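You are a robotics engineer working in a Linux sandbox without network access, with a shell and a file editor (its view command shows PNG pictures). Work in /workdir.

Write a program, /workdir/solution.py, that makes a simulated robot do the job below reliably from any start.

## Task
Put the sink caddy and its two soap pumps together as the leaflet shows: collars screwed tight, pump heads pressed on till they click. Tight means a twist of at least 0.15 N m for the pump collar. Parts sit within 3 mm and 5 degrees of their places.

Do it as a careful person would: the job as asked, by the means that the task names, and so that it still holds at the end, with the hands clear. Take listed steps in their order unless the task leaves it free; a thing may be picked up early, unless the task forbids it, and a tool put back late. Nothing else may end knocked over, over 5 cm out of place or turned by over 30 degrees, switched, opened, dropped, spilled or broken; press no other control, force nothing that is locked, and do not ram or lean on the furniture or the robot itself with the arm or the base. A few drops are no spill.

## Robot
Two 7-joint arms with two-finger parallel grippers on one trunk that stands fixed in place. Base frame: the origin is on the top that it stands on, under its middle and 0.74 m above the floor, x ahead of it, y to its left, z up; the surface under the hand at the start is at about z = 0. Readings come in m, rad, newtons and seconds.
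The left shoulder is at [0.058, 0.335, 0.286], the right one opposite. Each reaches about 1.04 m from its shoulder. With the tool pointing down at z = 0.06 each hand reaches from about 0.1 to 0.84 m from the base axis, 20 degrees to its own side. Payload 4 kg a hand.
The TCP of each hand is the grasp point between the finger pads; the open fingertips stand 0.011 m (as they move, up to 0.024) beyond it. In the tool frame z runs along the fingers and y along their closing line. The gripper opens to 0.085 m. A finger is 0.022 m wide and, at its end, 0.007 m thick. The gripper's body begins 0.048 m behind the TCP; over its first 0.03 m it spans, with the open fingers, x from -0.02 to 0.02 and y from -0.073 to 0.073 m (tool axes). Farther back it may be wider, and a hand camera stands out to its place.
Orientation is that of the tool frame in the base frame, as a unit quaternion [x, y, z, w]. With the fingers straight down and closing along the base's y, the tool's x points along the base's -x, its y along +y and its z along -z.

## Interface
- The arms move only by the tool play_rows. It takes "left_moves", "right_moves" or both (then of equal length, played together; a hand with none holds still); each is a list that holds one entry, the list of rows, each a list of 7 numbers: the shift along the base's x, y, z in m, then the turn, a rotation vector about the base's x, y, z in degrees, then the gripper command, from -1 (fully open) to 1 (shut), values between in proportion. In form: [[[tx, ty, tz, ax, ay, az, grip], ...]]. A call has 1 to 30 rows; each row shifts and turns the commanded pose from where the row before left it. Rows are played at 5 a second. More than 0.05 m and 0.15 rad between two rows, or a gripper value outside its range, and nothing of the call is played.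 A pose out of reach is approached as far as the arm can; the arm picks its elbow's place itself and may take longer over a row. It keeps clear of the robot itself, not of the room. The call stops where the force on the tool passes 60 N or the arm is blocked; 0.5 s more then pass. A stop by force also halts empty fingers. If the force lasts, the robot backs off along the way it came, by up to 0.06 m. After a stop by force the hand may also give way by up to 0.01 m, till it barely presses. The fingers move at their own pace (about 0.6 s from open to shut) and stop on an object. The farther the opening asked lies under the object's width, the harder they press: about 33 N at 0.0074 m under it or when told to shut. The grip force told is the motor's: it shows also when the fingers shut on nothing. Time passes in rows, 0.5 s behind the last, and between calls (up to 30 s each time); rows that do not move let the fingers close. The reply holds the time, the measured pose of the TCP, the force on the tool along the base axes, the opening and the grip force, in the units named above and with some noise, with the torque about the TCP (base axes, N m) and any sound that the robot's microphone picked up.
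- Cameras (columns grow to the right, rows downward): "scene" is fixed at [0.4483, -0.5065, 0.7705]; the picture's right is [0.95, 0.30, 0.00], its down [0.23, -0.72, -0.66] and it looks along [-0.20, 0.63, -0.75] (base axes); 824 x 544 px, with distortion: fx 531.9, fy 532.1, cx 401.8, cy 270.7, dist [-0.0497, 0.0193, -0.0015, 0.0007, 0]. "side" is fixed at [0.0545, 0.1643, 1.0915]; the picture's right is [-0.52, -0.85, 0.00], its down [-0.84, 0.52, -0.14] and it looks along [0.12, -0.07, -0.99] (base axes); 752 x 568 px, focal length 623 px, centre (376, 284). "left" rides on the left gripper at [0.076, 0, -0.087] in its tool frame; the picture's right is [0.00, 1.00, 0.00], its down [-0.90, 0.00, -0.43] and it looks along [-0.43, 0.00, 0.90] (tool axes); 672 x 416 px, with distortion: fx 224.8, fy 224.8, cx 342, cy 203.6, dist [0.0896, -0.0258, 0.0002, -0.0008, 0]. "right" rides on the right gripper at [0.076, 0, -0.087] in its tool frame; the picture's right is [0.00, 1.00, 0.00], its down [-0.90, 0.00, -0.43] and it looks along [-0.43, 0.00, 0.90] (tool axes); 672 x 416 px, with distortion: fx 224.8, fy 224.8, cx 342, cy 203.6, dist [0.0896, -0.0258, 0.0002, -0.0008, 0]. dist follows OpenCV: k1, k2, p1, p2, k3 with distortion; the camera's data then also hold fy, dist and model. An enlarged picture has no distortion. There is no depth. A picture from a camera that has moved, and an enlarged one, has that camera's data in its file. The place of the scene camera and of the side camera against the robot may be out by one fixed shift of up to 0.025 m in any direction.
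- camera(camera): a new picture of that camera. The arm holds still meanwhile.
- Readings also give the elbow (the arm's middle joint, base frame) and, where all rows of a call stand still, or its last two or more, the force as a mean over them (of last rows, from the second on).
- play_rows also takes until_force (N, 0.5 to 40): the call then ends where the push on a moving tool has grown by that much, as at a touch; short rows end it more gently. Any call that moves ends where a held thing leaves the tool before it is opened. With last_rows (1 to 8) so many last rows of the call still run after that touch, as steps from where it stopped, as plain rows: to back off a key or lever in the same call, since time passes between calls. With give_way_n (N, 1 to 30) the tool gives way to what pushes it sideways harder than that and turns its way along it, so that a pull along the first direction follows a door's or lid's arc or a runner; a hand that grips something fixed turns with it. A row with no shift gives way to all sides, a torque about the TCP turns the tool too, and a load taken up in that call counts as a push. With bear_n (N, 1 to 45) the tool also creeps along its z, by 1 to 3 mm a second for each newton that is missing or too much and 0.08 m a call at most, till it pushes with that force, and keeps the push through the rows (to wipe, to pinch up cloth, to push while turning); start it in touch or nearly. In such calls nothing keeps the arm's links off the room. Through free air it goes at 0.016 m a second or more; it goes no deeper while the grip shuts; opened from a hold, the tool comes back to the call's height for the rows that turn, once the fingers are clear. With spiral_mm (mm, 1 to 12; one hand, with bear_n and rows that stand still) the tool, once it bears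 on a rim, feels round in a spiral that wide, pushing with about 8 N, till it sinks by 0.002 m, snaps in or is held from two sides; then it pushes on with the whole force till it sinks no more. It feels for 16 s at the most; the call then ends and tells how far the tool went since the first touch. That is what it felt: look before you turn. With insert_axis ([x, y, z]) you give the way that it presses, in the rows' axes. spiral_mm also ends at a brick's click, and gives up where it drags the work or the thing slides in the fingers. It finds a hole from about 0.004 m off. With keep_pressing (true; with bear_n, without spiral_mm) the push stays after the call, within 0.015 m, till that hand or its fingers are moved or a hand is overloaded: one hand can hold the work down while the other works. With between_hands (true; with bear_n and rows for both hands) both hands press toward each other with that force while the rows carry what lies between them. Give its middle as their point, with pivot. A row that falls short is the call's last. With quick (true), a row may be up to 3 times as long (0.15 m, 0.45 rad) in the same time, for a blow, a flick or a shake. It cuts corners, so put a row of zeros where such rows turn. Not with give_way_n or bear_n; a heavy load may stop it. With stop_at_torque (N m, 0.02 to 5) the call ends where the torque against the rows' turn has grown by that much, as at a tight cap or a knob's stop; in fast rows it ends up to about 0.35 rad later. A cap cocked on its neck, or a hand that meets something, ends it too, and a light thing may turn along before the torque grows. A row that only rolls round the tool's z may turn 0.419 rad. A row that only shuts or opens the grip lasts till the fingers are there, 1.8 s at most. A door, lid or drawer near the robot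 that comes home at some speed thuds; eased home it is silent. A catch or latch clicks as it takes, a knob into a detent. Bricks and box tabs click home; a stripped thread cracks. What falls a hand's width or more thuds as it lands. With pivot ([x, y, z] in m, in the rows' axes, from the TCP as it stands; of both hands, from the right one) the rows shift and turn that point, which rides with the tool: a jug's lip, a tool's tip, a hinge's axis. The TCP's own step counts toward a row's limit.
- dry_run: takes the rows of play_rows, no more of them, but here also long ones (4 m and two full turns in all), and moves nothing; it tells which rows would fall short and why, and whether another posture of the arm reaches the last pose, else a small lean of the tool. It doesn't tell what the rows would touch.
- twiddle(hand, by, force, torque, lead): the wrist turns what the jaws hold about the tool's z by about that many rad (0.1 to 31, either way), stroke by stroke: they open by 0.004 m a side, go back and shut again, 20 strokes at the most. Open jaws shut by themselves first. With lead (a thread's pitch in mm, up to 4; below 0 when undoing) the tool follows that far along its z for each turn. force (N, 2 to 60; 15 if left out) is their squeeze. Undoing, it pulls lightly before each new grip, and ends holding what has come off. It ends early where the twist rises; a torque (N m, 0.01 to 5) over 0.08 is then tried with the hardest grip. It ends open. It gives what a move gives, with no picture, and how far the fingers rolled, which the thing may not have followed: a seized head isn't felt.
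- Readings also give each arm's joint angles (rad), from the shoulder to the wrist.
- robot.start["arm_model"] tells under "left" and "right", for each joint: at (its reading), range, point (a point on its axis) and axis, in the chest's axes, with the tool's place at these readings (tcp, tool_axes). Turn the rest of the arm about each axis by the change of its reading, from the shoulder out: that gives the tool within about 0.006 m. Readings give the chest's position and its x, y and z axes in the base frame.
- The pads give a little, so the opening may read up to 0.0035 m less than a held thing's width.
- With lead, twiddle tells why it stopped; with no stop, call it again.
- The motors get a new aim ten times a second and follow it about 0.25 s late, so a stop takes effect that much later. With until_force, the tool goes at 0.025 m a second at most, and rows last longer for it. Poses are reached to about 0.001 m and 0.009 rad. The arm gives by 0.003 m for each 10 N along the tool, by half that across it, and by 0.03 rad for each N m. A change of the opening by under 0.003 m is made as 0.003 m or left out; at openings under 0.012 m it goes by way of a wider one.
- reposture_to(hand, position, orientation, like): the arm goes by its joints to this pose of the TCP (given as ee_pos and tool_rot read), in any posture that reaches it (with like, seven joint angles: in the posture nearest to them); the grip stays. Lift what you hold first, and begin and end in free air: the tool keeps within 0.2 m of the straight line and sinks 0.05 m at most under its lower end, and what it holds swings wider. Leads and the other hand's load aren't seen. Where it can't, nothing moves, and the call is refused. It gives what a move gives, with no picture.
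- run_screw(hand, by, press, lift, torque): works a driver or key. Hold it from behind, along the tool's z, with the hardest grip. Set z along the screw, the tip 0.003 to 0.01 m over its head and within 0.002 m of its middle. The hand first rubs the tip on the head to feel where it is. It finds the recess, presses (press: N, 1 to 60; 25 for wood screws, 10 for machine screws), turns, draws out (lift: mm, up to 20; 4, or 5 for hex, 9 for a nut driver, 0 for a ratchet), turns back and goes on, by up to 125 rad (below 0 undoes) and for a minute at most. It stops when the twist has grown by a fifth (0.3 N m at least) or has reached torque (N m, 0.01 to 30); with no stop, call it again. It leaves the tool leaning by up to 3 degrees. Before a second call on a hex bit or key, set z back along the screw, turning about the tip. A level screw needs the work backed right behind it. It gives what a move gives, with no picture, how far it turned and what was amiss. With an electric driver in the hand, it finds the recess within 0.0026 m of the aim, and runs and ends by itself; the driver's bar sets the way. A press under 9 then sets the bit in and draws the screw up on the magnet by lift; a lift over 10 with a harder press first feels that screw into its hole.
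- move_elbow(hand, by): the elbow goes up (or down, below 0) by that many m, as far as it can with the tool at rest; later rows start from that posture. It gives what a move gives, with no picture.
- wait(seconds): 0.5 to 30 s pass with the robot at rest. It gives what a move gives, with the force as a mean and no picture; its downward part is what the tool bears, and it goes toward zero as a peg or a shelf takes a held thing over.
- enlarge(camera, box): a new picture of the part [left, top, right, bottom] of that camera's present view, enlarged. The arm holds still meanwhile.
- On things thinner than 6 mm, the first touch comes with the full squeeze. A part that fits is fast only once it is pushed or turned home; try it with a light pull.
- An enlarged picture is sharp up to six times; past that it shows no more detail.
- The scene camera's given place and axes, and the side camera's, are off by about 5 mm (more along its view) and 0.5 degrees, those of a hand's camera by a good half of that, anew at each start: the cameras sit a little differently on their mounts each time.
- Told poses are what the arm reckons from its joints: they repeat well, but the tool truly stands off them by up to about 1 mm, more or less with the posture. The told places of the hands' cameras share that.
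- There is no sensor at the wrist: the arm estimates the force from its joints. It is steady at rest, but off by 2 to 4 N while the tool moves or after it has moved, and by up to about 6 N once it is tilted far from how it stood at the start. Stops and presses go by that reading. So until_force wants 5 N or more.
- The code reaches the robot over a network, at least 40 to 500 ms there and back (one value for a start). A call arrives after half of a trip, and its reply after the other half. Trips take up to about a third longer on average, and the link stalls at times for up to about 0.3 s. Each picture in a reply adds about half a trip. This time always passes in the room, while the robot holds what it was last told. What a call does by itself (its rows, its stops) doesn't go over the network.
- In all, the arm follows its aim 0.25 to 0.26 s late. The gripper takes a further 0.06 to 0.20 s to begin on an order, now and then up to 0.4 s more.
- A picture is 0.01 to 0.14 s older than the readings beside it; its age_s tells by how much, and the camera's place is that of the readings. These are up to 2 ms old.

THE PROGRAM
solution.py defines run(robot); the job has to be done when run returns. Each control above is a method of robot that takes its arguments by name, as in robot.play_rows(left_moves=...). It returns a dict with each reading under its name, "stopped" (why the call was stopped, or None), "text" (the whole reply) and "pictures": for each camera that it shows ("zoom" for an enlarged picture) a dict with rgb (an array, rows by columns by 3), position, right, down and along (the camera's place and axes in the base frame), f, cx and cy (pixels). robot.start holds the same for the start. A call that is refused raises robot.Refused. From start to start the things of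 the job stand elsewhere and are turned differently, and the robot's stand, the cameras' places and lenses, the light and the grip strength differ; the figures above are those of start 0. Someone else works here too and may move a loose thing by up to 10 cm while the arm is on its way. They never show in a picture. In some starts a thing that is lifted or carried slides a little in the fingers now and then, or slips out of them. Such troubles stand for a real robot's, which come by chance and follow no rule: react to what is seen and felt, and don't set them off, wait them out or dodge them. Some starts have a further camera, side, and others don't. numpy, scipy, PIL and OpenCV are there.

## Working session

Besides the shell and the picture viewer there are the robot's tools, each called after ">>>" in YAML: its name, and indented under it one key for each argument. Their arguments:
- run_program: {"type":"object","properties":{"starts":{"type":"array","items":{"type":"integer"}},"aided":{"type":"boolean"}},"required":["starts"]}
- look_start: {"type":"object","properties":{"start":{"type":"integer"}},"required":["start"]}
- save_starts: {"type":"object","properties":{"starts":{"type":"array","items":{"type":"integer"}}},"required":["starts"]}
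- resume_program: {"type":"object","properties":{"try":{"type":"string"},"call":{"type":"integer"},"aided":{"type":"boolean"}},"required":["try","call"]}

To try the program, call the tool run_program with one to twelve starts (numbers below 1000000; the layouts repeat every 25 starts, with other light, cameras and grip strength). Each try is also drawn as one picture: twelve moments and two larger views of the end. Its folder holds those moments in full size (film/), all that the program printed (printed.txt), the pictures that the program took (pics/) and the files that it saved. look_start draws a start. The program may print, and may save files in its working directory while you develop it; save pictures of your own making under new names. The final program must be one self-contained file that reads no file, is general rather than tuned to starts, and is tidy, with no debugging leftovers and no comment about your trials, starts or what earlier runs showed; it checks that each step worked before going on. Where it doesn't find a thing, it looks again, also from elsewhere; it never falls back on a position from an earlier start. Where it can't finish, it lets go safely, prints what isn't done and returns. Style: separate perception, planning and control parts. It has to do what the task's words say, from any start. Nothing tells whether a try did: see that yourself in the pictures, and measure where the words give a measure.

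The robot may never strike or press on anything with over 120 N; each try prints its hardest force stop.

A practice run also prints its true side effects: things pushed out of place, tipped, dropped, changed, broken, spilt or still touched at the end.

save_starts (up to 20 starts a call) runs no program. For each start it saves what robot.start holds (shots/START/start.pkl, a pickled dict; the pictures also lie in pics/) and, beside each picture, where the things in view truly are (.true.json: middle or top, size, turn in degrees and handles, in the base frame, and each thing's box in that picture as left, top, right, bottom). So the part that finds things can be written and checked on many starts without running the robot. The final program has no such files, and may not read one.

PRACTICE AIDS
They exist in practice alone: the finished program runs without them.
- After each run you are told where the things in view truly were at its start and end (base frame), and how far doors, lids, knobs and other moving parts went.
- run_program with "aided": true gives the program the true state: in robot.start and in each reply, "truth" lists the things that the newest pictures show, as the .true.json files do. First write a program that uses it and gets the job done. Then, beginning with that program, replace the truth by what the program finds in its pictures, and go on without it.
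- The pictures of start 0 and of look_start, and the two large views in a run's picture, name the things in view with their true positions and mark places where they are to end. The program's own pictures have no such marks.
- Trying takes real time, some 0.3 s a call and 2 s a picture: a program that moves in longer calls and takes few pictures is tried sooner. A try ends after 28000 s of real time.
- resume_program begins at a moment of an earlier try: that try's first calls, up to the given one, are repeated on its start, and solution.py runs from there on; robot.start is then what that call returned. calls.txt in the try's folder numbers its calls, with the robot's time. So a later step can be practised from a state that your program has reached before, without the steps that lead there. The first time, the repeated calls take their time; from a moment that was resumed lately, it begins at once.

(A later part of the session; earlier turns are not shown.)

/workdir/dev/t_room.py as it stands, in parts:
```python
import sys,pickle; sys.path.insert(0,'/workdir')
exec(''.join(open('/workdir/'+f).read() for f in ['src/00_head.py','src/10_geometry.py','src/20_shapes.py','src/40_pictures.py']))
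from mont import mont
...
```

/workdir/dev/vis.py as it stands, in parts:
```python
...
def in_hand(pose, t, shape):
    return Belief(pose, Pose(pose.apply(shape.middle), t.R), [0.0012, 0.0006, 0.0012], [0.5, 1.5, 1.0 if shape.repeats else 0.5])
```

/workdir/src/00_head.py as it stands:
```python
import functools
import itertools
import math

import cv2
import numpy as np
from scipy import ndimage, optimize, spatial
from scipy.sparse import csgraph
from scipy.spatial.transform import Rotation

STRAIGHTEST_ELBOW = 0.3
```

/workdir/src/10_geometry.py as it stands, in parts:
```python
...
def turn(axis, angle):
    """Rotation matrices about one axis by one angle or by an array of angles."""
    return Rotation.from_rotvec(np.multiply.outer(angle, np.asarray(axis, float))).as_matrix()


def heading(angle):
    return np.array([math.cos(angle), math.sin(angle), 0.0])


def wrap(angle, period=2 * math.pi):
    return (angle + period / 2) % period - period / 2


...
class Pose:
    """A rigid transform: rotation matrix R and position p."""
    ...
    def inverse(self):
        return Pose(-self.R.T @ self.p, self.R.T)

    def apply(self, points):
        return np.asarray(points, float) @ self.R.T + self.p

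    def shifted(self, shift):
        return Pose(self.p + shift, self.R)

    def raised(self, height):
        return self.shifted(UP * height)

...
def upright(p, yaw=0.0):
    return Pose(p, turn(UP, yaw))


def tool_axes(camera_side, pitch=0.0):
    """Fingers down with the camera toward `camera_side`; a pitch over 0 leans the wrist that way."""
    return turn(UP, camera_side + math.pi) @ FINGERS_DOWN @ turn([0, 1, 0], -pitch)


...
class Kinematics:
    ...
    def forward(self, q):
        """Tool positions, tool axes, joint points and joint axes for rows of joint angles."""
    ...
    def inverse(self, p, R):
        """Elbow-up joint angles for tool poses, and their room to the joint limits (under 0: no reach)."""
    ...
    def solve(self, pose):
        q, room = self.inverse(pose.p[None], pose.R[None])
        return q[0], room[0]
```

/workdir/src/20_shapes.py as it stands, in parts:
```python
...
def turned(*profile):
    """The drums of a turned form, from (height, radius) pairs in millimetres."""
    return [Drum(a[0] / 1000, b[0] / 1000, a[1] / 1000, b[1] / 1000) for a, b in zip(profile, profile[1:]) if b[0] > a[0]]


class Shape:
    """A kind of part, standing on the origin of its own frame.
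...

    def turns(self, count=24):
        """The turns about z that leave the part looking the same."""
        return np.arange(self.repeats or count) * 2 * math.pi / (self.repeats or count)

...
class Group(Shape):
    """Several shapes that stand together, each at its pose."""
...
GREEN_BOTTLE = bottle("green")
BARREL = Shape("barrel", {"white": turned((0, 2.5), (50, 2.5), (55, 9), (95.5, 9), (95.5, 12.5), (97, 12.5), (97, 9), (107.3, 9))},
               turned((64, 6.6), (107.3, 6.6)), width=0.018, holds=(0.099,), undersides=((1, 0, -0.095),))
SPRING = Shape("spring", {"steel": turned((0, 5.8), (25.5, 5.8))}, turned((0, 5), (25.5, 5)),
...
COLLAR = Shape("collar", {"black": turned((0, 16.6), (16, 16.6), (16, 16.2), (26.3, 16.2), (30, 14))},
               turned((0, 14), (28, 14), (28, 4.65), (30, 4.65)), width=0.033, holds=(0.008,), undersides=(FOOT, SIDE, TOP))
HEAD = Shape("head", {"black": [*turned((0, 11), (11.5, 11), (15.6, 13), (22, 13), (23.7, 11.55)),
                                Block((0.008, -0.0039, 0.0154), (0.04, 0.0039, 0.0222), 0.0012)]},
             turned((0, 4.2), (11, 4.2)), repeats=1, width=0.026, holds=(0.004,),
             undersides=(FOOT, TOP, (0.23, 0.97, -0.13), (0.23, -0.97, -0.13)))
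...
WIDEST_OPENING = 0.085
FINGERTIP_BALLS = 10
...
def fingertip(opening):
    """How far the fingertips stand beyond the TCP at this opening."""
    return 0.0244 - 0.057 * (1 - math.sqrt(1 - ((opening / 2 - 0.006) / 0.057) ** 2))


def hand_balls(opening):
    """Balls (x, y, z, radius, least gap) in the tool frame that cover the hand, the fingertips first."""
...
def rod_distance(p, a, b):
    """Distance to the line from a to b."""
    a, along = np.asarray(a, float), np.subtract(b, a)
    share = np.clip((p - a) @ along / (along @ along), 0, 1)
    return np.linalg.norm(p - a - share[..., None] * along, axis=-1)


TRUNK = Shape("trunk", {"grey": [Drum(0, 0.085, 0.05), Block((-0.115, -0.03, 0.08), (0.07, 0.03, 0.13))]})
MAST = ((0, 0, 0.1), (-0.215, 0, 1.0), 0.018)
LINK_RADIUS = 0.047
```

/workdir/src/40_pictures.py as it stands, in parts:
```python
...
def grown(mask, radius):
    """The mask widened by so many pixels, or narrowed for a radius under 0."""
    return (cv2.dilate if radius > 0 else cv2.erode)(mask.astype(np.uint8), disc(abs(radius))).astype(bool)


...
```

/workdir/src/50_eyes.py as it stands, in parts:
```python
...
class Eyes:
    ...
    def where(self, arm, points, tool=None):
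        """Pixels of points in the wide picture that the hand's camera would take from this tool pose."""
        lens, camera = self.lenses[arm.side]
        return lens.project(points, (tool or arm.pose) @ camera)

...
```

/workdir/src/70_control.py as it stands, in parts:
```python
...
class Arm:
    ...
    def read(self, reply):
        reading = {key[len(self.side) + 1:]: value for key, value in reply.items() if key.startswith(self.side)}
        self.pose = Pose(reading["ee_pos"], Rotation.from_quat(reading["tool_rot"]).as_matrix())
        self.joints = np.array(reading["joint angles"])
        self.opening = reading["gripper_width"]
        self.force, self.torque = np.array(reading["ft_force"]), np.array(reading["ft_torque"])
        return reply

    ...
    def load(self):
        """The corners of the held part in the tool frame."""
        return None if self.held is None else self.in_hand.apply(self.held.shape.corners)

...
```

View /workdir/tmp/m1.png

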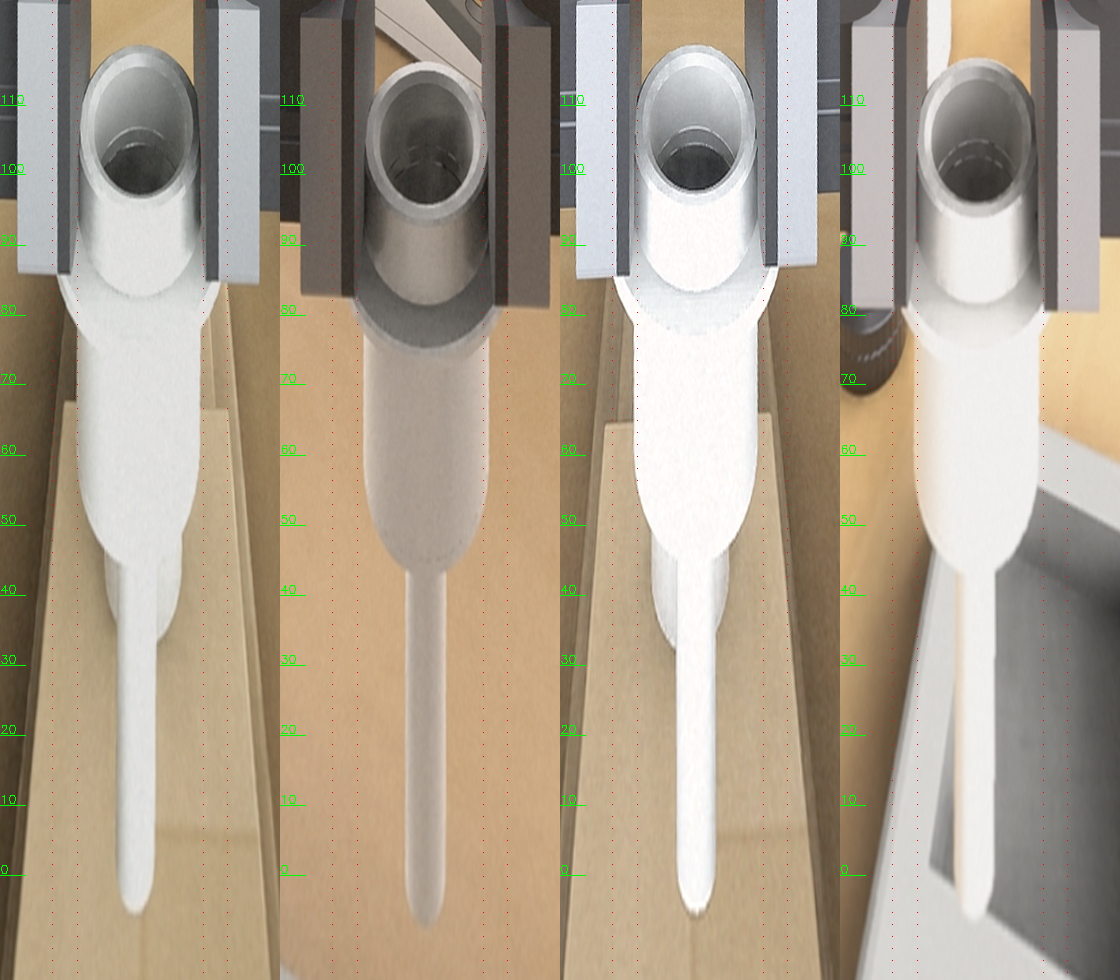

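```bash
cd /workdir/runs; ls 017_start27; grep -n -i "left the\|slip\|leave" 017_start27/calls.txt 017_start33/calls.txt 015_start0/calls.txt | head; sed -n 1,12p 017_start27/calls.txt | cut -c1-260; grep -h -A3 -B2 "SLIPPED" 017_start27/log.txt 017_start33/log.txt | cut -c1-260; echo; grep -c "" 017_start28/log.txt; sed -n 1,70p 017_start28/log.txt | cut -c1-230
```

```text
calls.txt
film
film.png
log.txt
pics
printed.txt
rec
room.png
solution.py
1 1.6 s play_rows
2 1.9 s enlarge
3 3.4 s play_rows
4 3.9 s enlarge
5 5.7 s play_rows
6 5.9 s enlarge
7 6.4 s enlarge
8 7.9 s play_rows
9 8.2 s enlarge
10 9.7 s play_rows
11 10.0 s enlarge
12 11.8 s play_rows
  163    4 grip amber bottle 0.0521 [ 1.3 -1.  -0.4]
  166    4 HEARD ['heard: thud']
  166    4 SLIPPED the amber bottle slipped out of the right hand [ 0.1573 -0.4534  0.2173]
  173    4 FELL {'name': 'amber soap bottle', 'centre': [0.201, -0.571, 0.026], 'size': [0.052, 0.052, 0.104], 'yaw': -156.0, 'tilt': 90, 'foot_top_z': [0.0, 0.052]}
  174    5 plan green bottle [ 0.111 -0.569  0.   ] right 0.26 1.17
  177    5 travel right 2 [ 0.1132 -0.5712  0.2172] dq 0.43
--
  535   10 held carried collar [-0.001   0.0013 -0.0002] tilt 0
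  539   10 HEARD ['heard: thud']
  539   10 SLIPPED the collar slipped out of the right hand [ 0.2814 -0.5824  0.1664]
  545   10 FELL {'name': 'pump collar', 'centre': [0.239, -0.634, 0.015], 'size': [0.033, 0.033, 0.03], 'yaw': -86.0, 'tilt': 180, 'foot_top_z': [0.0, 0.03]}
  546   10 plan collar [ 0.437 -0.542  0.   ] right 0.0 0.54
  552   10 travel right 2 [ 0.437  -0.542   0.1658] dq 0.68
--
  409   12 reposture right [ 1.255  0.351 -0.038  1.763  0.026  1.29   0.044] [1.28 0.35 0.   1.76 0.02 1.29 0.05]
  413   12 HEARD ['heard: thud']
  413   12 SLIPPED the spring slipped out of the right hand [ 0.343  -0.2446  0.2022]
  419   12 FELL {'name': 'pump spring', 'centre': [0.352, -0.162, 0.006], 'size': [0.012, 0.012, 0.026], 'yaw': 18.0, 'tilt': 90, 'foot_top_z': [-0.002, 0.014]}
  420   12 plan spring [ 0.176 -0.188  0.   ] left 0.0 0.54
  425   12 travel right 2 [ 0.06 -0.69  0.33] dq 1.2
--
  799   18 reposture right [ 0.976  0.429 -0.028  1.721  0.014  0.988  1.84 ] [ 0.99  0.43  0.    1.72 -0.    0.99  1.85]
  800   18 HEARD ['heard: thud']
  800   18 SLIPPED the cup slipped out of the right hand [0.2317 0.0223 0.2113]
  805   18 FELL {'name': 'brush cup', 'centre': [0.265, 0.037, 0.024], 'size': [0.052, 0.052, 0.048], 'yaw': -99.0, 'tilt': 0, 'foot_top_z': [0.0, 0.048]}
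  806   19 plan brush [ 0.381 -0.174  0.   ] left 0.0 0.54
  814   19 travel right 2 [ 0.06 -0.69  0.33] dq 1.37

206
   21    2 SHORT the right arm fell short of its aim [-0.0068 -0.0521  0.3241] [-0.1698 -0.1371  0.34  ] [ 1.293 -0.042 -0.483  1.84  -0.017  1.337  1.391] [ 2.4382 -0.0212  0.      1.7739 -0.0002  1.3889  0.906 ]
   21    2 view the right arm fell short of its aim
   21    2 elbow right [ 1.293 -0.042 -0.483  1.84  -0.017  1.337  1.391] [ 1.8  -0.05  0.    1.85  0.    1.34  1.36] swing 0.0006710808378862981
   22    2 reposture refused it found no way there; nothing moved
   29    2 travel right 3 [0.1329 0.0837 0.34  ] dq 0.06
   53    3 travel right 4 [-0.2617 -0.0599  0.34  ] dq 0.5
   55    3 elbow left [ 0.271  0.396  0.634  1.555 -0.244  1.269 -2.745] [-0.17  0.36  0.    1.54 -0.    1.24 -2.98] swing 0.006451819490627
   58    3 reposture left [-0.143  0.363  0.03   1.536 -0.01   1.246 -2.971] [-0.17  0.36  0.    1.54 -0.    1.24 -2.98]
   62    3 travel left 2 [0.6    0.3301 0.34  ] dq 0.61
   69    3 elbow right [ 2.075  0.302 -0.504  1.436  0.145  1.438 -0.133] [ 2.44  0.26  0.    1.45 -0.    1.43  0.  ] swing 0.003011083462743118
   71    3 reposture right [ 2.391  0.264 -0.07   1.443  0.023  1.436 -0.017] [ 2.44  0.26  0.    1.45 -0.    1.43  0.  ]
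   78    4 travel right 3 [ 0.3419 -0.2273  0.34  ] dq 1.25
   81    4 elbow left [-0.271  0.637 -0.613  0.953  0.356  1.644 -0.22 ] [-0.    0.57  0.    0.98 -0.    1.6   0.  ] swing 0.007729745228816336
   83    4 reposture left [-0.002  0.567 -0.002  0.974  0.005  1.6    0.003] [-0.    0.57  0.    0.98 -0.    1.6   0.  ]
   88    4 travel left 2 [0.2898 0.5229 0.34  ] dq 0.5
   89    4 elbow right [ 1.595 -0.127  1.138  1.801  0.117  1.396 -1.031] [ 0.34 -0.02  0.    1.78  0.    1.39 -0.89] swing 0.007809829556493237
   93    4 reposture right [ 0.564 -0.03   0.208  1.784  0.012  1.386 -0.908] [ 0.34 -0.02  0.    1.78  0.    1.39 -0.89]
   98    5 travel right 3 [-0.1698 -0.1371  0.34  ] dq 1.13
  104    5 elbow left [-0.204 -0.044  0.476  1.791  0.023  1.384 -1.824] [-0.7  -0.02  0.    1.78  0.    1.39 -1.79] swing 0.0005040668260306176
  105    5 reposture left [-0.497 -0.03   0.195  1.782  0.01   1.388 -1.808] [-0.7  -0.02  0.    1.78  0.    1.39 -1.79]
  108    5 travel left 2 [0.4547 0.4737 0.34  ] dq 0.01
  111    5 elbow right [ 1.306  0.01  -1.115  1.751  0.003  1.388 -1.782] [ 2.44 -0.02  0.    1.78  0.    1.39 -1.8 ] swing 0.0015654359883200226
  114    5 reposture right [ 1.314  0.017 -1.122  1.745  0.017  1.395 -1.792] [ 2.44 -0.02  0.    1.78  0.    1.39 -1.8 ]
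  117    7 view no route
  117    7 elbow right [ 1.314  0.017 -1.122  1.745  0.017  1.395 -1.792] [ 2.44 -0.02  0.    1.77  0.    1.39 -1.79] swing 0.0018594200421785047
  121    7 reposture right [ 1.314  0.017 -1.122  1.747  0.016  1.393 -1.792] [ 2.44 -0.02  0.    1.77  0.    1.39 -1.79]
  125   10 view no route
  125   10 elbow right [ 1.314  0.017 -1.122  1.747  0.016  1.393 -1.792] [ 2.44 -0.02  0.    1.77  0.    1.39 -1.79] swing 0.001981355940213103
  130   10 reposture right [ 1.583  0.003 -0.845  1.752  0.003  1.393 -1.782] [ 2.44 -0.02  0.    1.77  0.    1.39 -1.79]
  147   12 travel right 5 [ 0.0079 -0.6253  0.34  ] dq 1.89
  148   13 elbow right [ 0.136 -0.616  1.159  1.794  0.553  1.618 -0.778] [-1.75 -0.02  0.    1.77 -0.    1.39  0.01] swing 0.06870143428632895
  153   13 reposture right [-1.422 -0.031  0.318  1.782  0.009  1.391 -0.009] [-1.75 -0.02  0.    1.77 -0.    1.39  0.01]
  164   13 travel right 4 [ 0.1121 -0.0345  0.34  ] dq 1.72
  168   13 travel left 2 [0.5674 0.5148 0.34  ] dq 0.15
  171   13 elbow right [-0.325 -0.218 -1.421  1.752 -0.215  1.426 -0.565] [ 1.39 -0.02  0.    1.78  0.    1.39 -0.89] swing 0.02491445874347664
  177   13 reposture right [ 0.993 -0.009 -0.393  1.761 -0.003  1.391 -0.894] [ 1.39 -0.02  0.    1.78  0.    1.39 -0.89]
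  180   13 travel right 2 [ 0.4547 -0.1863  0.34  ] dq 0.15
  189   15 travel right 4 [-0.2617 -0.0599  0.34  ] dq 2.39
  191   15 surveyed 11 wall (array([ 0.7198, -0.6941, -0.    ], dtype=float32), np.float64(0.5434824174642563))
  192   15 plan amber bottle [0.274 0.028 0.   ] right 0.0 0.54
  195   15 travel left 2 [0.06   0.6901 0.33  ] dq 0.36
  196   15 elbow right [ 0.052 -0.524 -1.799  1.424 -0.511  1.59   1.454] [ 2.44  0.26  0.    1.45 -0.    1.43  0.9 ] swing 0.14784784153395372
  200   15 reposture refused it found no way there; nothing moved
  203   18 TROUBLE OutOfReach('no route')
  203   18 plan amber bottle [0.274 0.028 0.   ] right 0.0 0.55
  206   18 elbow right [-0.637 -0.264 -2.974  1.445 -0.049  1.436  1.012] [ 2.44  0.26  0.    1.45 -0.01  1.43  0.91] swing 0.1140176182773097
  208   18 reposture refused it found no way there; nothing moved
  210   21 TROUBLE OutOfReach('no route')
  211   21 plan amber bottle [0.274 0.028 0.   ] right 0.0 0.55
  213   21 elbow right [-0.637 -0.264 -2.974  1.445 -0.049  1.436  1.012] [ 2.44  0.26  0.    1.45 -0.01  1.43  0.91] swing 0.11397932375242459
  216   21 reposture refused it found no way there; nothing moved
  225   23 travel right 4 [0.274 0.028 0.215] dq 2.45
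  234   23 grip amber bottle 0.0519 [ 0.3 -0.1  0.7]
  240   23 held lifted amber bottle [0.0004 0.0002 0.0003] tilt 0
  240   23 elbow right [-1.415 -0.583 -1.984  1.712 -0.562  1.232 -0.066] [ 1.03  0.35  0.    1.74 -0.    1.05 -0.66] swing 0.17300974811799102
  244   23 reposture refused it found no way there; nothing moved
  250   23 travel right 2 [0.178 0.095 0.26 ] dq 2.81
  251   23 held carried amber bottle [-0.0005 -0.0001  0.    ] tilt 0
  251   23 elbow right [-1.51  -0.4   -2.587  1.56  -0.216  1.243  1.241] [ 1.3   0.36  0.    1.57 -0.    1.21  0.99] swing 0.1631062453486363
  254   23 reposture refused it found no way there; nothing moved
  261   23 travel right 2 [0.274 0.028 0.215] dq 2.52
  263   23 held back amber bottle [-0.0004 -0.0001  0.0004] tilt 0
  271   23 plan green bottle [-0.141  0.018  0.   ] left 0.26 1.07
  271   23 elbow right [-1.48  -0.51  -2.133  1.724 -0.466  1.166 -0.155] [ 1.03  0.35  0.    1.74 -0.    1.05 -0.66] swing 0.16320593971436184
  274   23 reposture refused it found no way there; nothing moved
  278   27 park no route
  278   27 elbow right [-1.857 -0.375 -2.717  1.735 -0.173  1.068 -0.436] [ 1.03  0.35  0.    1.74  0.    1.05 -0.66] swing 0.1496209995277697
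  283   27 reposture refused it found no way there; nothing moved
  297   29 travel right 4 [-0.0289 -0.5742  0.33  ] dq 2.31
  302   32 TROUBLE OutOfReach('no route')
```

```bash
cd /workdir/runs; grep -h "grip brush\|grip cup\|grip head" 017_*/log.txt | cut -c1-60 | awk '{print $4,$5}' | sort | uniq -c | sort -k2,3 | head -40; cat 018_start75/log.txt | cut -c1-420 | head -30; grep -h -i "snap" 01[234]_*/log.txt | cut -c1-300 | head -5
```

```text
      2 brush 0.0323
      2 brush 0.0324
      2 brush 0.0328
      1 brush 0.0329
      4 cup 0.0515
      1 cup 0.0516
      1 cup 0.0517
      1 cup 0.0519
      1 cup 0.052
      2 head 0.0255
     10 head 0.0256
      3 head 0.0257
[0.829, 0.681, -0.168, 1.454, 0.122, 1.016, 1.337]
0.5 327.1 0.878 [0.3759, 0.0929, 0.1394] 1 0.506 None 0.05
1.0 333.5 -0.04 [0.3759, 0.0931, 0.1389] 1 0.995 None 0.05
1.5 341.1 -1.375 [0.3756, 0.0927, 0.1383] 2 1.501 None 0.05
0.5 346.7 -1.815 [0.3755, 0.0927, 0.138] 1 0.506 None 0.05
2.5 363.6 -2.168 [0.3749, 0.0929, 0.1371] 2 2.496 None 0.05
3.0 381.0 -2.958 [0.3751, 0.0938, 0.1359] 2 3.002 None 0.0492
1.0 394.3 -2.995 [0.3754, 0.0939, 0.135] 1 0.995 None 0.05
t: 394.3
left_ee_pos: [0.0615, 0.5502, 0.3304]
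left_tool_rot: [0.71, 0.705, 0.0, -0.001]
left_ft_force: [4.1, -1.7, 0.2]
left_mean force: [4.08, -1.74, 0.24]
left_ft_torque: [0.28, 0.74, 0.09]
left_gripper_width: 0.0168
left_grasp_force: 0.0
left_joint angles: [-0.817, -0.283, 0.543, 1.981, 0.148, 1.405, -0.246]
left_elbow: [-0.0231, 0.251, 0.691]
right_ee_pos: [0.3754, 0.0939, 0.135]
right_tool_rot: [-0.332, 0.943, 0.004, 0.0]
right_ft_force: [-0.4, -0.2, -1.1]
right_mean force: [-0.35, -0.21, -1.07]
right_ft_torque: [0.01, -0.18, -0.08]
right_gripper_width: 0.05
right_grasp_force: 0.0
right_joint angles: [1.311, 0.742, 0.674, 1.485, -0.506, 1.086, -2.995]
right_elbow: [0.14, -0.054, 0.5931]
chest position: [0.0001, 0.0, 0.2858]
chest axes: [[1.0, 0.0, 0.0], [0.0, 1.0, 0.0], [0.0, 0.0, 1.0]]
fingers rolled: 0.995
  244    2 play_rows {'left_moves': [[[0, 0, -0.003, 0, 0, 0, 1], [0, 0, -0.003, 0, 0, 0, 1], [0, 0, -0.003, 0, 0, 0, 1], [0, 0, -0.003, 0, 0, 0, 1], [0, 0, -0.003, 0, 0, 0, 1], [0, 0, -0.003, 0, 0, 0, 1], [0, 0, -0.003, 0, 0, 0, 1], [0, 0, -0.003, 0, 0, 0, 1], [0, 0, -0.003, 0, 0, 0, 1], [0, 0, -0.
```

```bash
cd /workdir/runs; tail -n 8 018_start75/log.txt | cut -c1-300; grep -h "twiddle" 01[0234]_*/log.txt | cut -c1-520 | head -6; grep -h -i "snap" 01[234]_*/log.txt | sed 's/.*->/->/' | cut -c1-400 | head -3; python3 - <<'EOF'
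import pickle
d=pickle.load(open('/workdir/runs/017_start27/rec/005.pkl','rb')); print(d.keys())
d=pickle.load(open('/workdir/shots/0/start.pkl','rb')); print(d.keys())
EOF
```

```text
fingers rolled: 0.995
strokes: 1
back 395.9 -2.201
1.2 403.2 -3.06 [0.3756, 0.0944, 0.1351] 2 1.204 None 0.0492
back 404.9 -2.204
1.2 412.2 -3.032 [0.3748, 0.0947, 0.1346] 2 1.204 None 0.0492
back 414.6 -2.182
1.2 421.9 -2.971 [0.3746, 0.0942, 0.133] 2 1.204 None 0.0504
  102    1 twiddle {'hand': 'right', 'by': 6.3, 'force': 15, 'torque': 0.25, 'lead': 3} -> None | ['t: 344.6', 'fingers rolled: 6.301', 'strokes: 3'] [0.3752 0.093  0.1368] 0.0 -1.48 0.0504 [-0.7  0.8  0.8] [-0.18 -0.26 -0.04]
  151    1 twiddle {'hand': 'right', 'by': 6.3, 'force': 15, 'torque': 0.25, 'lead': 3} -> None | ['t: 377.9', 'fingers rolled: 6.301', 'strokes: 4'] [0.3744 0.093  0.1348] 0.0 -1.571 0.05 [ 0.4 -2.   1.1] [ 0.39  0.07 -0.1 ]
  217    2 twiddle {'hand': 'right', 'by': 6.3, 'force': 15, 'torque': 0.25, 'lead': 3} -> None | ['t: 411.1', 'fingers rolled: 6.301', 'strokes: 4'] [0.3741 0.093  0.1322] 0.0 -1.595 0.05 [-0.6 -0.9 -0.1] [ 0.08 -0.11 -0.08]
  136    2 twiddle {'hand': 'right', 'by': 2, 'force': 15, 'torque': 0.22, 'lead': 3} -> None | ['t: 375.9', 'fingers rolled: 2.007', 'strokes: 2'] [0.3751 0.0931 0.1311] -1.18 -1.728 0.0504 [-0.9  0.1 -0.9] [-0.05 -0.31 -0.08]
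  170    2 twiddle {'hand': 'right', 'by': 2, 'force': 15, 'torque': 0.22, 'lead': 3} -> None | ['t: 391.9', 'fingers rolled: 2.007', 'strokes: 3'] [0.3753 0.0935 0.1303] 0.0 -2.402 0.05 [-1.9 -1.9  0.3] [ 0.24 -0.37 -0.05]
  190    2 twiddle {'hand': 'right', 'by': 2, 'force': 15, 'torque': 0.22, 'lead': 3} -> the twist at the wrist rose to the torque asked for | ['t: 404.7', 'fingers rolled: 0.192', 'strokes: 2', 'stopped: the twist at the wrist rose to the torque asked for'] [0.3758 0.0932 0.1302] -0.64 -2.723 0.05 [-1.  -0.8  0.7] [ 0.01 -0.04 -0.09]
-> stopped in row 4 (left hand): the force on the tool changed by as much as was asked; the commanded pose now lies on the row's line, as far along as the tool got | ['t: 443.8', 'heard: snap', "stopped in row 4 (left hand): the force on the tool changed by as much as was asked; the commanded pose now lies on the row's line, as far along as the tool got"] [0.3741 0.0926 0.1806] -1.57 0.525 0.0256 
dict_keys(['left_ee_pos', 'left_tool_rot', 'left_ft_force', 'left_mean force', 'left_ft_torque', 'left_gripper_width', 'left_grasp_force', 'left_joint angles', 'left_elbow', 'right_ee_pos', 'right_tool_rot', 'right_ft_force', 'right_mean force', 'right_ft_torque', 'right_gripper_width', 'right_grasp_force', 'right_joint angles', 'right_elbow', "right joints allow a turn about the tool's z of", 'stopped', '3.76 times; it has an f, cx and cy of its own', 'truth', 'pictures', 'tag', 'cam'])
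dict_keys(['stopped', 'text', 't', 'left_ee_pos', 'left_tool_rot', 'left_ft_force', 'left_ft_torque', 'left_gripper_width', 'left_grasp_force', 'left_joint angles', 'left_elbow', 'right_ee_pos', 'right_tool_rot', 'right_ft_force', 'right_ft_torque', 'right_gripper_width', 'right_grasp_force', 'right_joint angles', 'right_elbow', 'chest position', 'chest axes', 'pictures', 'arm_model'])
```

```bash
cd /workdir; python3 - <<'EOF'
import re
p='src/20_shapes.py'; s=open(p).read()
s=s.replace('''BARREL = Shape("barrel", {"white": turned((0, 2.5), (50, 2.5), (55, 9), (95.5, 9), (95.5, 12.5), (97, 12.5), (97, 9), (107.3, 9))},
               turned((64, 6.6), (107.3, 6.6)), width=0.018, holds=(0.099,), undersides=((1, 0, -0.095),))''',
'''BARREL = Shape("barrel", {"white": turned((0, 2.55), (55, 2.55), (62, 8.7), (94.5, 8.7), (94.5, 12.5), (96.6, 12.5),
                                          (96.6, 8.65), (107.3, 8.65))},
               turned((64, 6.6), (107.3, 6.6)), width=0.0175, holds=(0.099,), undersides=((1, 0, -0.105),))''')
s=s.replace('def turns(self, count=24):','def turns(self, count=36):')
open(p,'w').write(s)
EOF
cat > src/30_world.py <<'EOF'


# ======================================================================================
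# What is known of the room
# ======================================================================================

class Part:
    """One thing, on the table or in its `carrier`. While it is not `known`, `pose` is where it last was."""

    def __init__(self, shape, pose=None, carrier=None):
        self.shape, self.carrier = shape, carrier
        self.pose, self.known = pose or Pose(), pose is not None

    @property
    def middle(self):
        return self.pose.apply(self.shape.middle)

    @property
    def top(self):
        return self.pose.apply(UP * self.shape.height)

    @property
    def corners(self):
        return self.pose.apply(self.shape.corners)

    @property
    def carriers(self):
        """What it sits in, what that sits in, and so on down to the table."""
        return [self.carrier, *self.carrier.carriers] if self.carrier else []

    @property
    def exposed(self):
        """Its corners that stand out of its carriers."""
        corners = self.corners
        for carrier in self.carriers:
            corners = corners[carrier.distance(corners) > -0.001]
        return corners

    def distance(self, points):
        return self.shape.distance((points - self.pose.p) @ self.pose.R)


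class World:
    """The parts, the robot's fixed body and a map of whatever else stands around."""

    def __init__(self, shoulders, room, parts=()):
        self.shoulders, self.room, self.parts = shoulders, room, list(parts)

    def of_shape(self, shape):
        return [part for part in self.parts if part.shape is shape]

    @property
    def placed(self):
        return [part for part in self.parts if part.known]

    def family(self, part):
        """A part and all that it carries."""
        return [part, *(rider for rider in self.parts if part in rider.carriers)]

    def move(self, part, pose):
        """Notes that a part, with all that it carries, is at this pose."""
        change = pose @ part.pose.inverse()
        for member in self.family(part):
            member.pose, member.known = change @ member.pose, True

    def lose(self, part):
        for member in self.family(part):
            member.known = False

    def with_riders(self, part):
        """The shape of a part together with all that it carries."""
        members = [(member.shape, part.pose.inverse() @ member.pose) for member in self.family(part)]
        return Group(members, repeats=1) if len(members) > 1 else part.shape

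    def robot_distance(self, points):
        distances = [TRUNK.distance(points), rod_distance(points, *MAST[:2]) - MAST[2]]
        for shoulder in self.shoulders:
            distances.append(rod_distance(points, shoulder * [1, 1, 0], shoulder) - LINK_RADIUS)
            distances.append(np.linalg.norm(points - shoulder, axis=-1) - 0.075)
        return np.minimum.reduce(distances)

    def part_distance(self, points, ignore=(), within=0.08):
        """Distance to the nearest part; exact where it is under `within`."""
        nearest = np.full(points.shape[:-1], within)
        low = np.flatnonzero(points[..., 2] < 0.2 + within)
        flat, near_table = nearest.reshape(-1), points.reshape(-1, 3)[low]
        for part in self.placed:
            if part in ignore:
                continue
            offset = near_table - part.middle
            close = np.einsum("ij,ij->i", offset, offset) < (part.shape.extent + within) ** 2
            flat[low[close]] = np.minimum(flat[low[close]], part.distance(near_table[close]))
        return nearest

    def distance(self, points, ignore=()):
        """Distance to the nearest obstacle other than the table, less a margin for what is known roughly."""
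        return np.minimum.reduce([self.part_distance(points, ignore), self.robot_distance(points) - 0.006,
                                  self.room.distance(points) - 0.004])
EOF
cat > src/60_planning.py <<'EOF'


# ======================================================================================
# Planning: grasps, clearance and paths
# ======================================================================================

TRAVEL_HEIGHT = 0.135
TRAVEL_GAP = 0.02
FINGER_PLAY = 0.014
RELEASE_PLAY = 0.007
PITCHES = np.radians([0, 15, -15, 30, -30, 45, -45, 60, -60, 75, -75, 90, -90, 105, -105, 120, -120, 135, -135])


class Trouble(Exception):
    """Something did not go as planned."""


def pad_centre(shape):
    """The point of the tool frame about which the pads hold a part."""
    return UP * (fingertip(shape.width) - 0.008)


def grasp(shape, hold, pitch, side):
    """The tool's pose, in a part's frame, whose fingers reach down to the height `hold`."""
    axes = tool_axes(side, pitch)
    return Pose(UP * (hold + 0.008 * abs(math.cos(pitch)) + 0.011 * abs(math.sin(pitch))) - axes @ pad_centre(shape), axes)


@functools.cache
def grasps_of(shape):
    """Rows of (tool pose, cost, family); grasps of one family cannot be told apart once the part is held."""
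    sides = np.radians([0, 180, 15, -15, 165, -165]) if shape is HEAD else shape.turns()
    return [(grasp(shape, hold, pitch, side), 0.3 * rank + (shape is HEAD) * 2 * abs(math.sin(side)),
             (hold, pitch, side * (shape is HEAD)))
            for rank, hold in enumerate(shape.holds) for pitch in PITCHES for side in sides]


class Berth:
    """Where a part is to be left: its pose there, and how far it slides straight down into it."""

    def __init__(self, shape, pose, depth=0.01, any_turn=False):
        self.shape, self.pose, self.depth = shape, pose, depth
        self.turns = np.arange(24) * math.pi / 12 if any_turn else shape.turns()


class Dock:
    """Where one hand takes or leaves a part: the part's pose there, how it sits in the hand, and the way out.

    The way leads straight up by `depth` and then along `out`, until the part has come up by `rise`.
    """

    def __init__(self, arm, shape, pose, in_hand, depth, cost=0.0, family=None):
        self.arm, self.shape, self.pose, self.in_hand = arm, shape, pose, in_hand
        self.depth, self.cost, self.family, self.out = depth, cost, family, UP
        self.tool = pose @ in_hand.inverse()
        self.rise = max(TRAVEL_HEIGHT - pose.p[2], depth + 0.055)

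    def above(self, height):
        return self.tool.shifted(UP * min(height, self.depth) + self.out * max(height - self.depth, 0))

    @property
    def hover(self):
        return self.above(self.rise)

    def follow(self, pose):
        """Keeps the open hand's aim on a part that is found a little off."""
        change, centre = pose @ self.pose.inverse(), pad_centre(self.shape)
        axes = turn(UP, change.yaw) @ self.tool.R
        self.pose, self.tool = pose, Pose(change.apply(self.tool.apply(centre)) - axes @ centre, axes)

    def reseat(self, pose, in_hand):
        """Aims the held part anew at a pose, or at the turn of it that looks the same and is nearest."""
        twist = (pose.inverse() @ self.tool @ in_hand).yaw
        left_over = wrap(twist, 2 * math.pi / self.shape.repeats) if self.shape.repeats else 0.0
        self.pose, self.in_hand = pose @ upright((0, 0, 0), twist - left_over), in_hand
        self.tool = self.pose @ in_hand.inverse()


class Planner:
    """Finds grasps, places and paths that keep clear of everything known."""

    def __init__(self, world, arms):
        self.world, self.arms = world, arms
        self.random = np.random.default_rng(0)
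        self.refused = []
        self.visited = {arm.side: [] for arm in arms}
        self.working = None

    # ---- clearance ----

    @staticmethod
    def body(arm, q, opening, load=None):
        """Centres, radii and least gaps of the balls that cover hand, load and links at these joint angles."""
        p, R, joints, _ = arm.kinematics.forward(q)
        balls = hand_balls(opening)
        if load is not None:
            balls = np.r_[balls, np.c_[load, np.zeros(len(load)), np.full(len(load), 0.001)]]
        links = [joints[:, 1] + s * (joints[:, 3] - joints[:, 1]) for s in (0.45, 0.6, 0.75, 0.9)]
        links += [joints[:, 3] + s * (joints[:, 5] - joints[:, 3]) for s in np.linspace(0, 1, 7)]
        centres = np.concatenate([p[:, None] + balls[:, :3] @ R.transpose(0, 2, 1), np.stack(links, 1)], 1)
        return (centres, np.r_[balls[:, 3], np.full(len(links), LINK_RADIUS + 0.008)],
                np.r_[balls[:, 4], np.full(len(links), 0.012)])

    def other(self, arm):
        return self.arms[1 - self.arms.index(arm)]

    def gaps(self, arm, q, opening, load=None, ignore=(), other_arm=False):
        """Each ball's room to spare toward the obstacles, and its height over the table."""
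        centres, radii, least = self.body(arm, q, opening, load)
        distance = self.world.distance(centres, ignore)
        if other_arm:
            other = self.other(arm)
            balls, sizes, _ = self.body(other, other.joints[None], other.opening, other.load)
            big = sizes > 0.01
            apart = spatial.distance.cdist(centres.reshape(-1, 3), balls[0, big]) - sizes[big] - 0.04
            distance = np.minimum(distance, apart.min(1).reshape(distance.shape))
        return distance - radii - least, centres[..., 2] - radii - least

    def strain(self, arm, poses, opening, load=None, ignore=(), other_arm=False):
        """How awkward each pose is for this arm; infinite where it cannot be taken."""
        p, R = np.array([pose.p for pose in poses]), np.array([pose.R for pose in poses])
        cost = np.full(len(poses), np.inf)
        q, room = arm.kinematics.inverse(p, R)
        reached = np.flatnonzero(room > 0.04)
        for rows in np.array_split(reached, 1 + len(reached) // 400) if len(reached) else ():
            gap, height = self.gaps(arm, q[rows], opening, load, ignore, other_arm)
            near = np.exp(-np.maximum(gap, 0) / 0.006)
            crowding = 0.03 * near.sum(1) + 0.4 * near[:, :FINGERTIP_BALLS].max(1) + 2 * near[:, FINGERTIP_BALLS:].max(1)
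            posture = 2 * np.exp(-room[rows] / 0.15) + 0.6 * np.exp(-(q[rows, 1] / 0.15) ** 2)
            cost[rows] = np.where((gap.min(1) > 0) & (height.min(1) > -0.002), crowding + posture, np.inf)
        for side, pose in self.refused:
            if side == arm.side:
                cost += 2 * ((np.linalg.norm(p - pose.p, axis=1) < 0.05) & (np.sum(R * pose.R, (1, 2)) > 2.8))
        return cost

    def refuse(self, arm, pose):
        """Makes a pose that did not work out, and those like it, a poorer choice."""
        self.refused.append((arm.side, pose))

    # ---- taking and leaving parts ----

    def rate(self, docks, play, ignore):
        """Those of one arm's docks that it can reach and draw out of, cheapest first."""
        docks = [dock for dock in docks if abs(dock.tool.R[2, 1]) < 0.2 and dock.tool.R[2, 2] < 0.05]
        if not docks:
            return []
        arm, shape = docks[0].arm, docks[0].shape
        opening = min(shape.width + play, WIDEST_OPENING)

        def passing(docks, share, weight):
            poses = [dock.above(dock.rise * share) for dock in docks]
            for dock, cost in zip(docks, self.strain(arm, poses, opening, ignore=ignore) if docks else ()):
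                dock.cost += weight * cost
            return [dock for dock in docks if np.isfinite(dock.cost)]

        docks = passing(docks, 0, 1)
        for dock in list(docks):
            tilt = math.acos(min(1, -dock.tool.R[2, 2]))
            dock.cost += tilt * (1.2 if dock.tool.R[2, 0] > 0 else 1.6)
            if 0.2 < tilt < 1.25:
                docks.append(copy.copy(dock))
                docks[-1].out, docks[-1].cost = dock.tool.R[:, 2] / dock.tool.R[2, 2], dock.cost + 1
        for share in (1, 0.7, 0.45, 0.25, 0.1):
            docks = passing(docks, share, 0.2)
        return sorted((dock for dock in docks if dock.out is UP or self.carries_clear(dock, ignore)), key=lambda d: d.cost)

    def carries_clear(self, dock, ignore):
        corners = dock.in_hand.apply(dock.shape.corners)
        swept = [dock.above(height).apply(corners) for height in np.linspace(dock.depth + 0.01, dock.rise, 8)]
        return self.world.distance(np.array(swept), ignore).min() > 0.003

    def picks(self, arm, part):
        """The docks at which this arm can take a part, cheapest first."""
        shape, depth = part.shape, 0.01
        while part.carrier and part.carrier.distance(part.corners + UP * depth).min() < 0.004:
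            depth += 0.005
        tips = hand_balls(shape.width)[:FINGERTIP_BALLS]
        docks = []
        for tool, cost, family in grasps_of(shape):
            tool = part.pose @ tool
            if abs(tool.R[2, 1]) < 0.1 and tool.R[2, 2] < 0.05:
                tool = tool.raised(max(0.0, 0.0015 - (tool.apply(tips[:, :3])[:, 2] - tips[:, 3]).min()))
                cost += 0.3 * (arm is not self.working) + 0.05 * np.abs(tool.R - arm.pose.R).sum()
                docks.append(Dock(arm, shape, part.pose, tool.inverse() @ part.pose, depth, cost, family))
        return self.rate(docks, FINGER_PLAY, (part,))

    def puts(self, arm, in_hand, berth, ignore=()):
        """The docks at which this arm can leave a part that it holds like this, cheapest first."""
        docks = [Dock(arm, berth.shape, berth.pose @ upright((0, 0, 0), angle), in_hand, berth.depth) for angle in berth.turns]
        for dock in docks:
            dock.cost = 0.05 * np.abs(dock.tool.R - arm.pose.R).sum()
        return self.rate(docks, RELEASE_PLAY, ignore)

    def best_pick(self, part, berth, picks=None, ignore=()):
        """The cheapest pick after which the same hand can leave the part in the berth, and the cost of both."""
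        best, least, tried = None, np.inf, set()
        for pick in sorted(picks or (pick for arm in self.arms for pick in self.picks(arm, part)), key=lambda d: d.cost):
            if pick.cost < least and (pick.arm, pick.family) not in tried:
                tried.add((pick.arm, pick.family))
                puts = self.puts(pick.arm, pick.in_hand, berth, (part, *ignore))
                if puts and pick.cost + puts[0].cost < least:
                    best, least = pick, pick.cost + puts[0].cost
        return best, least

    def free_spots(self, near, radius, ignore=()):
        """Points of the bare table with this much room around them; open ones near a point come first."""
        room = self.world.room
        spots = room.ground[::3, ::3][(grown(room.hull, -8) & grown(room.bare, 4))[::3, ::3]]
        gap = np.minimum(self.world.distance(spots + UP * 0.015, ignore), self.world.distance(spots + UP * 0.1, ignore))
        cost = np.where(gap > radius, np.linalg.norm((spots - near)[:, :2], axis=1) - 4 * gap, np.inf)
        while cost.min() < np.inf:
            spot = spots[cost.argmin()]
            cost[np.linalg.norm(spots - spot, axis=1) < 0.07] = np.inf
            yield spot

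    def resting_places(self, shape, near, ignore=()):
        """Berths on the bare table: upright ones for a part that can stand, and lying ones for one that can lie."""
        rests = [rest for rest in shape.rests if rest.R[2, 2] > -0.9]
        for spot in itertools.islice(self.free_spots(near, min(shape.extent + 0.02, 0.07), ignore), 14):
            for rest in rests:
                yaws = [0.0] if rest.R[2, 2] > 0.99 and shape.repeats != 1 else np.arange(6) * math.pi / 3
                yield from (Berth(shape, upright(spot, yaw) @ rest) for yaw in yaws)

    def detour(self, part, berth):
        """A pick and a place on the table from where the part can be taken anew and brought to its berth."""
        picks = [pick for arm in self.arms for pick in self.picks(arm, part)]
        options = []
        for stop in self.resting_places(part.shape, (part.pose.p + berth.pose.p) / 2, (part,)) if picks else ():
            pick, cost = self.best_pick(part, stop, picks)
            if pick:
                self.world.lose(part)
                onward = self.best_pick(Part(part.shape, stop.pose), berth)[1]
                self.world.move(part, part.pose)
                options.append((cost + min(onward, 20 - 5 * stop.pose.R[2, 2]), pick, stop))
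                if sum(option[0] < 10 for option in options) >= 3:
                    break
        return min(options, key=lambda option: option[0])[1:] if options else (None, None)

    def stroke(self, arm, collar, opening):
        """The dock at which this arm begins its longest free clockwise turn of a collar, and that turn's angle."""
        bearing = math.atan2(*(collar.pose.p - arm.kinematics.shoulder)[1::-1])
        step = math.radians(10)
        tools = [upright(collar.pose.p) @ grasp(COLLAR, 0.004, 0.0, bearing - k * step) for k in range(-13, 14)]
        cost = sum(self.strain(arm, [tool.raised(h) for tool in tools], opening, ignore=(collar,)) for h in (0, 0.04, 0.08))
        runs = [(count * step - 0.5 * cost[first:first + count + 1].mean(), first, count)
                for first in range(len(tools)) for count in range(5, 18) if first + count < len(tools)]
        merit, first, count = max(runs)
        return Dock(arm, COLLAR, collar.pose, tools[first].inverse() @ collar.pose, 0.025, 3 - merit), count * step

    # ---- paths ----

    def glide(self, a, b):
        """Joint angles at short steps from a to b."""
        return np.linspace(a, b, 3 + int(np.abs(b - a) @ [50, 50, 25, 35, 15, 15, 8]))

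    def way_points(self, arm, goal):
        """Poses worth passing through on the way to a goal."""
        poses = [pose.raised(h) for pose in (arm.pose, goal) for h in (0.04, 0.08, 0.14, 0.22)]
        poses += [pose.shifted(-pose.R[:, 2] * back) for pose in (arm.pose, goal) for back in (0.05, 0.12)]
        shoulder = arm.kinematics.shoulder
        bearings = [math.atan2(*(pose.p - shoulder)[1::-1]) for pose in (arm.pose, goal)]
        for _ in range(160):
            bearing = self.random.uniform(min(bearings) - 0.5, max(bearings) + 0.5)
            p = shoulder * [1, 1, 0] + heading(bearing) * (0.15 + 0.44 * self.random.random() ** 1.5)
            axes = tool_axes(bearing + self.random.uniform(-2.6, 2.6))
            poses.append(Pose(p + UP * self.random.uniform(0.2, 0.48), axes))
        return poses + self.visited[arm.side][-30:]

    def route(self, arm, goal):
        """Joint angles of the corners of a free path to the goal, or None."""
        last, room = arm.kinematics.solve(goal)
        ends = np.array([arm.joints, last])

        def margins(q):
            gap, height = self.gaps(arm, q, arm.opening, arm.load, other_arm=True)
            return gap.min(1), height.min(1)

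        end_gaps, end_heights = margins(ends)
        if room <= 0 or end_gaps[1] < -0.003:
            return None

        def free(q):
            gap, height = margins(q)
            away = spatial.distance.cdist(arm.kinematics.forward(q)[0], [arm.pose.p, goal.p])
            return ((gap > np.minimum((end_gaps - 0.003 + 0.08 * away).min(1), TRAVEL_GAP))
                    & (height > np.minimum((end_heights + 0.3 * away).min(1), TRAVEL_HEIGHT) - 0.012))

        if free(self.glide(*ends)).all():
            self.visited[arm.side].append(arm.pose)
            return list(ends)
        poses = self.way_points(arm, goal)
        q, room = arm.kinematics.inverse(np.array([w.p for w in poses]), np.array([w.R for w in poses]))
        q = q[(room > 0.06) & (np.abs(q[:, 1]) > 0.06)]
        nodes = np.r_[ends, q[free(q)]]
        lengths = spatial.distance.cdist(*[nodes * [0.4, 0.5, 0.2, 0.35, 0.2, 0.2, 0.1]] * 2) + 0.05
        lengths[0, 1] = lengths[1, 0] = 0
        checked = set()
        while len(checked) < 500:
            _, before = csgraph.dijkstra(lengths, indices=0, return_predecessors=True)
            path = [1]
            while path[0] > 0:
                path.insert(0, before[path[0]])
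            if path[0] < 0:
                return None
            for i, j in zip(path, path[1:]):
                if (i, j) not in checked:
                    checked.add((i, j))
                    if not free(self.glide(nodes[i], nodes[j])).all():
                        lengths[i, j] = lengths[j, i] = 0
                        break
            else:
                self.visited[arm.side] += [Pose(*pose) for pose in zip(*arm.kinematics.forward(nodes[path[:-1]])[:2])]
                return list(nodes[path])
        return None

    def parking(self, arm):
        """Poses, best first, where an idle arm stands aside on its own side."""
        shoulder = arm.kinematics.shoulder
        outward = math.copysign(1, shoulder[1])
        options = [(bearing, reach, side) for bearing in np.radians([75, 90, 60, 110, 130, 45, 150, 25, 0])
                   for reach in (0.38, 0.2) for side in (0, -1.5, 1.5)]
        poses = [Pose(shoulder * [1, 1, 0] + heading(outward * b) * r + UP * 0.36, tool_axes(outward * b + s))
                 for b, r, s in options]
        cost = 3 * self.strain(arm, poses, WIDEST_OPENING, arm.load) + [abs(b - 1.3) - r + 0.1 * abs(s) for b, r, s in options]
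        return [poses[i] for i in np.argsort(cost)[:6] if np.isfinite(cost[i])]
EOF
sed -i '1i import copy' src/00_head.py
```

```text
(no output)
```

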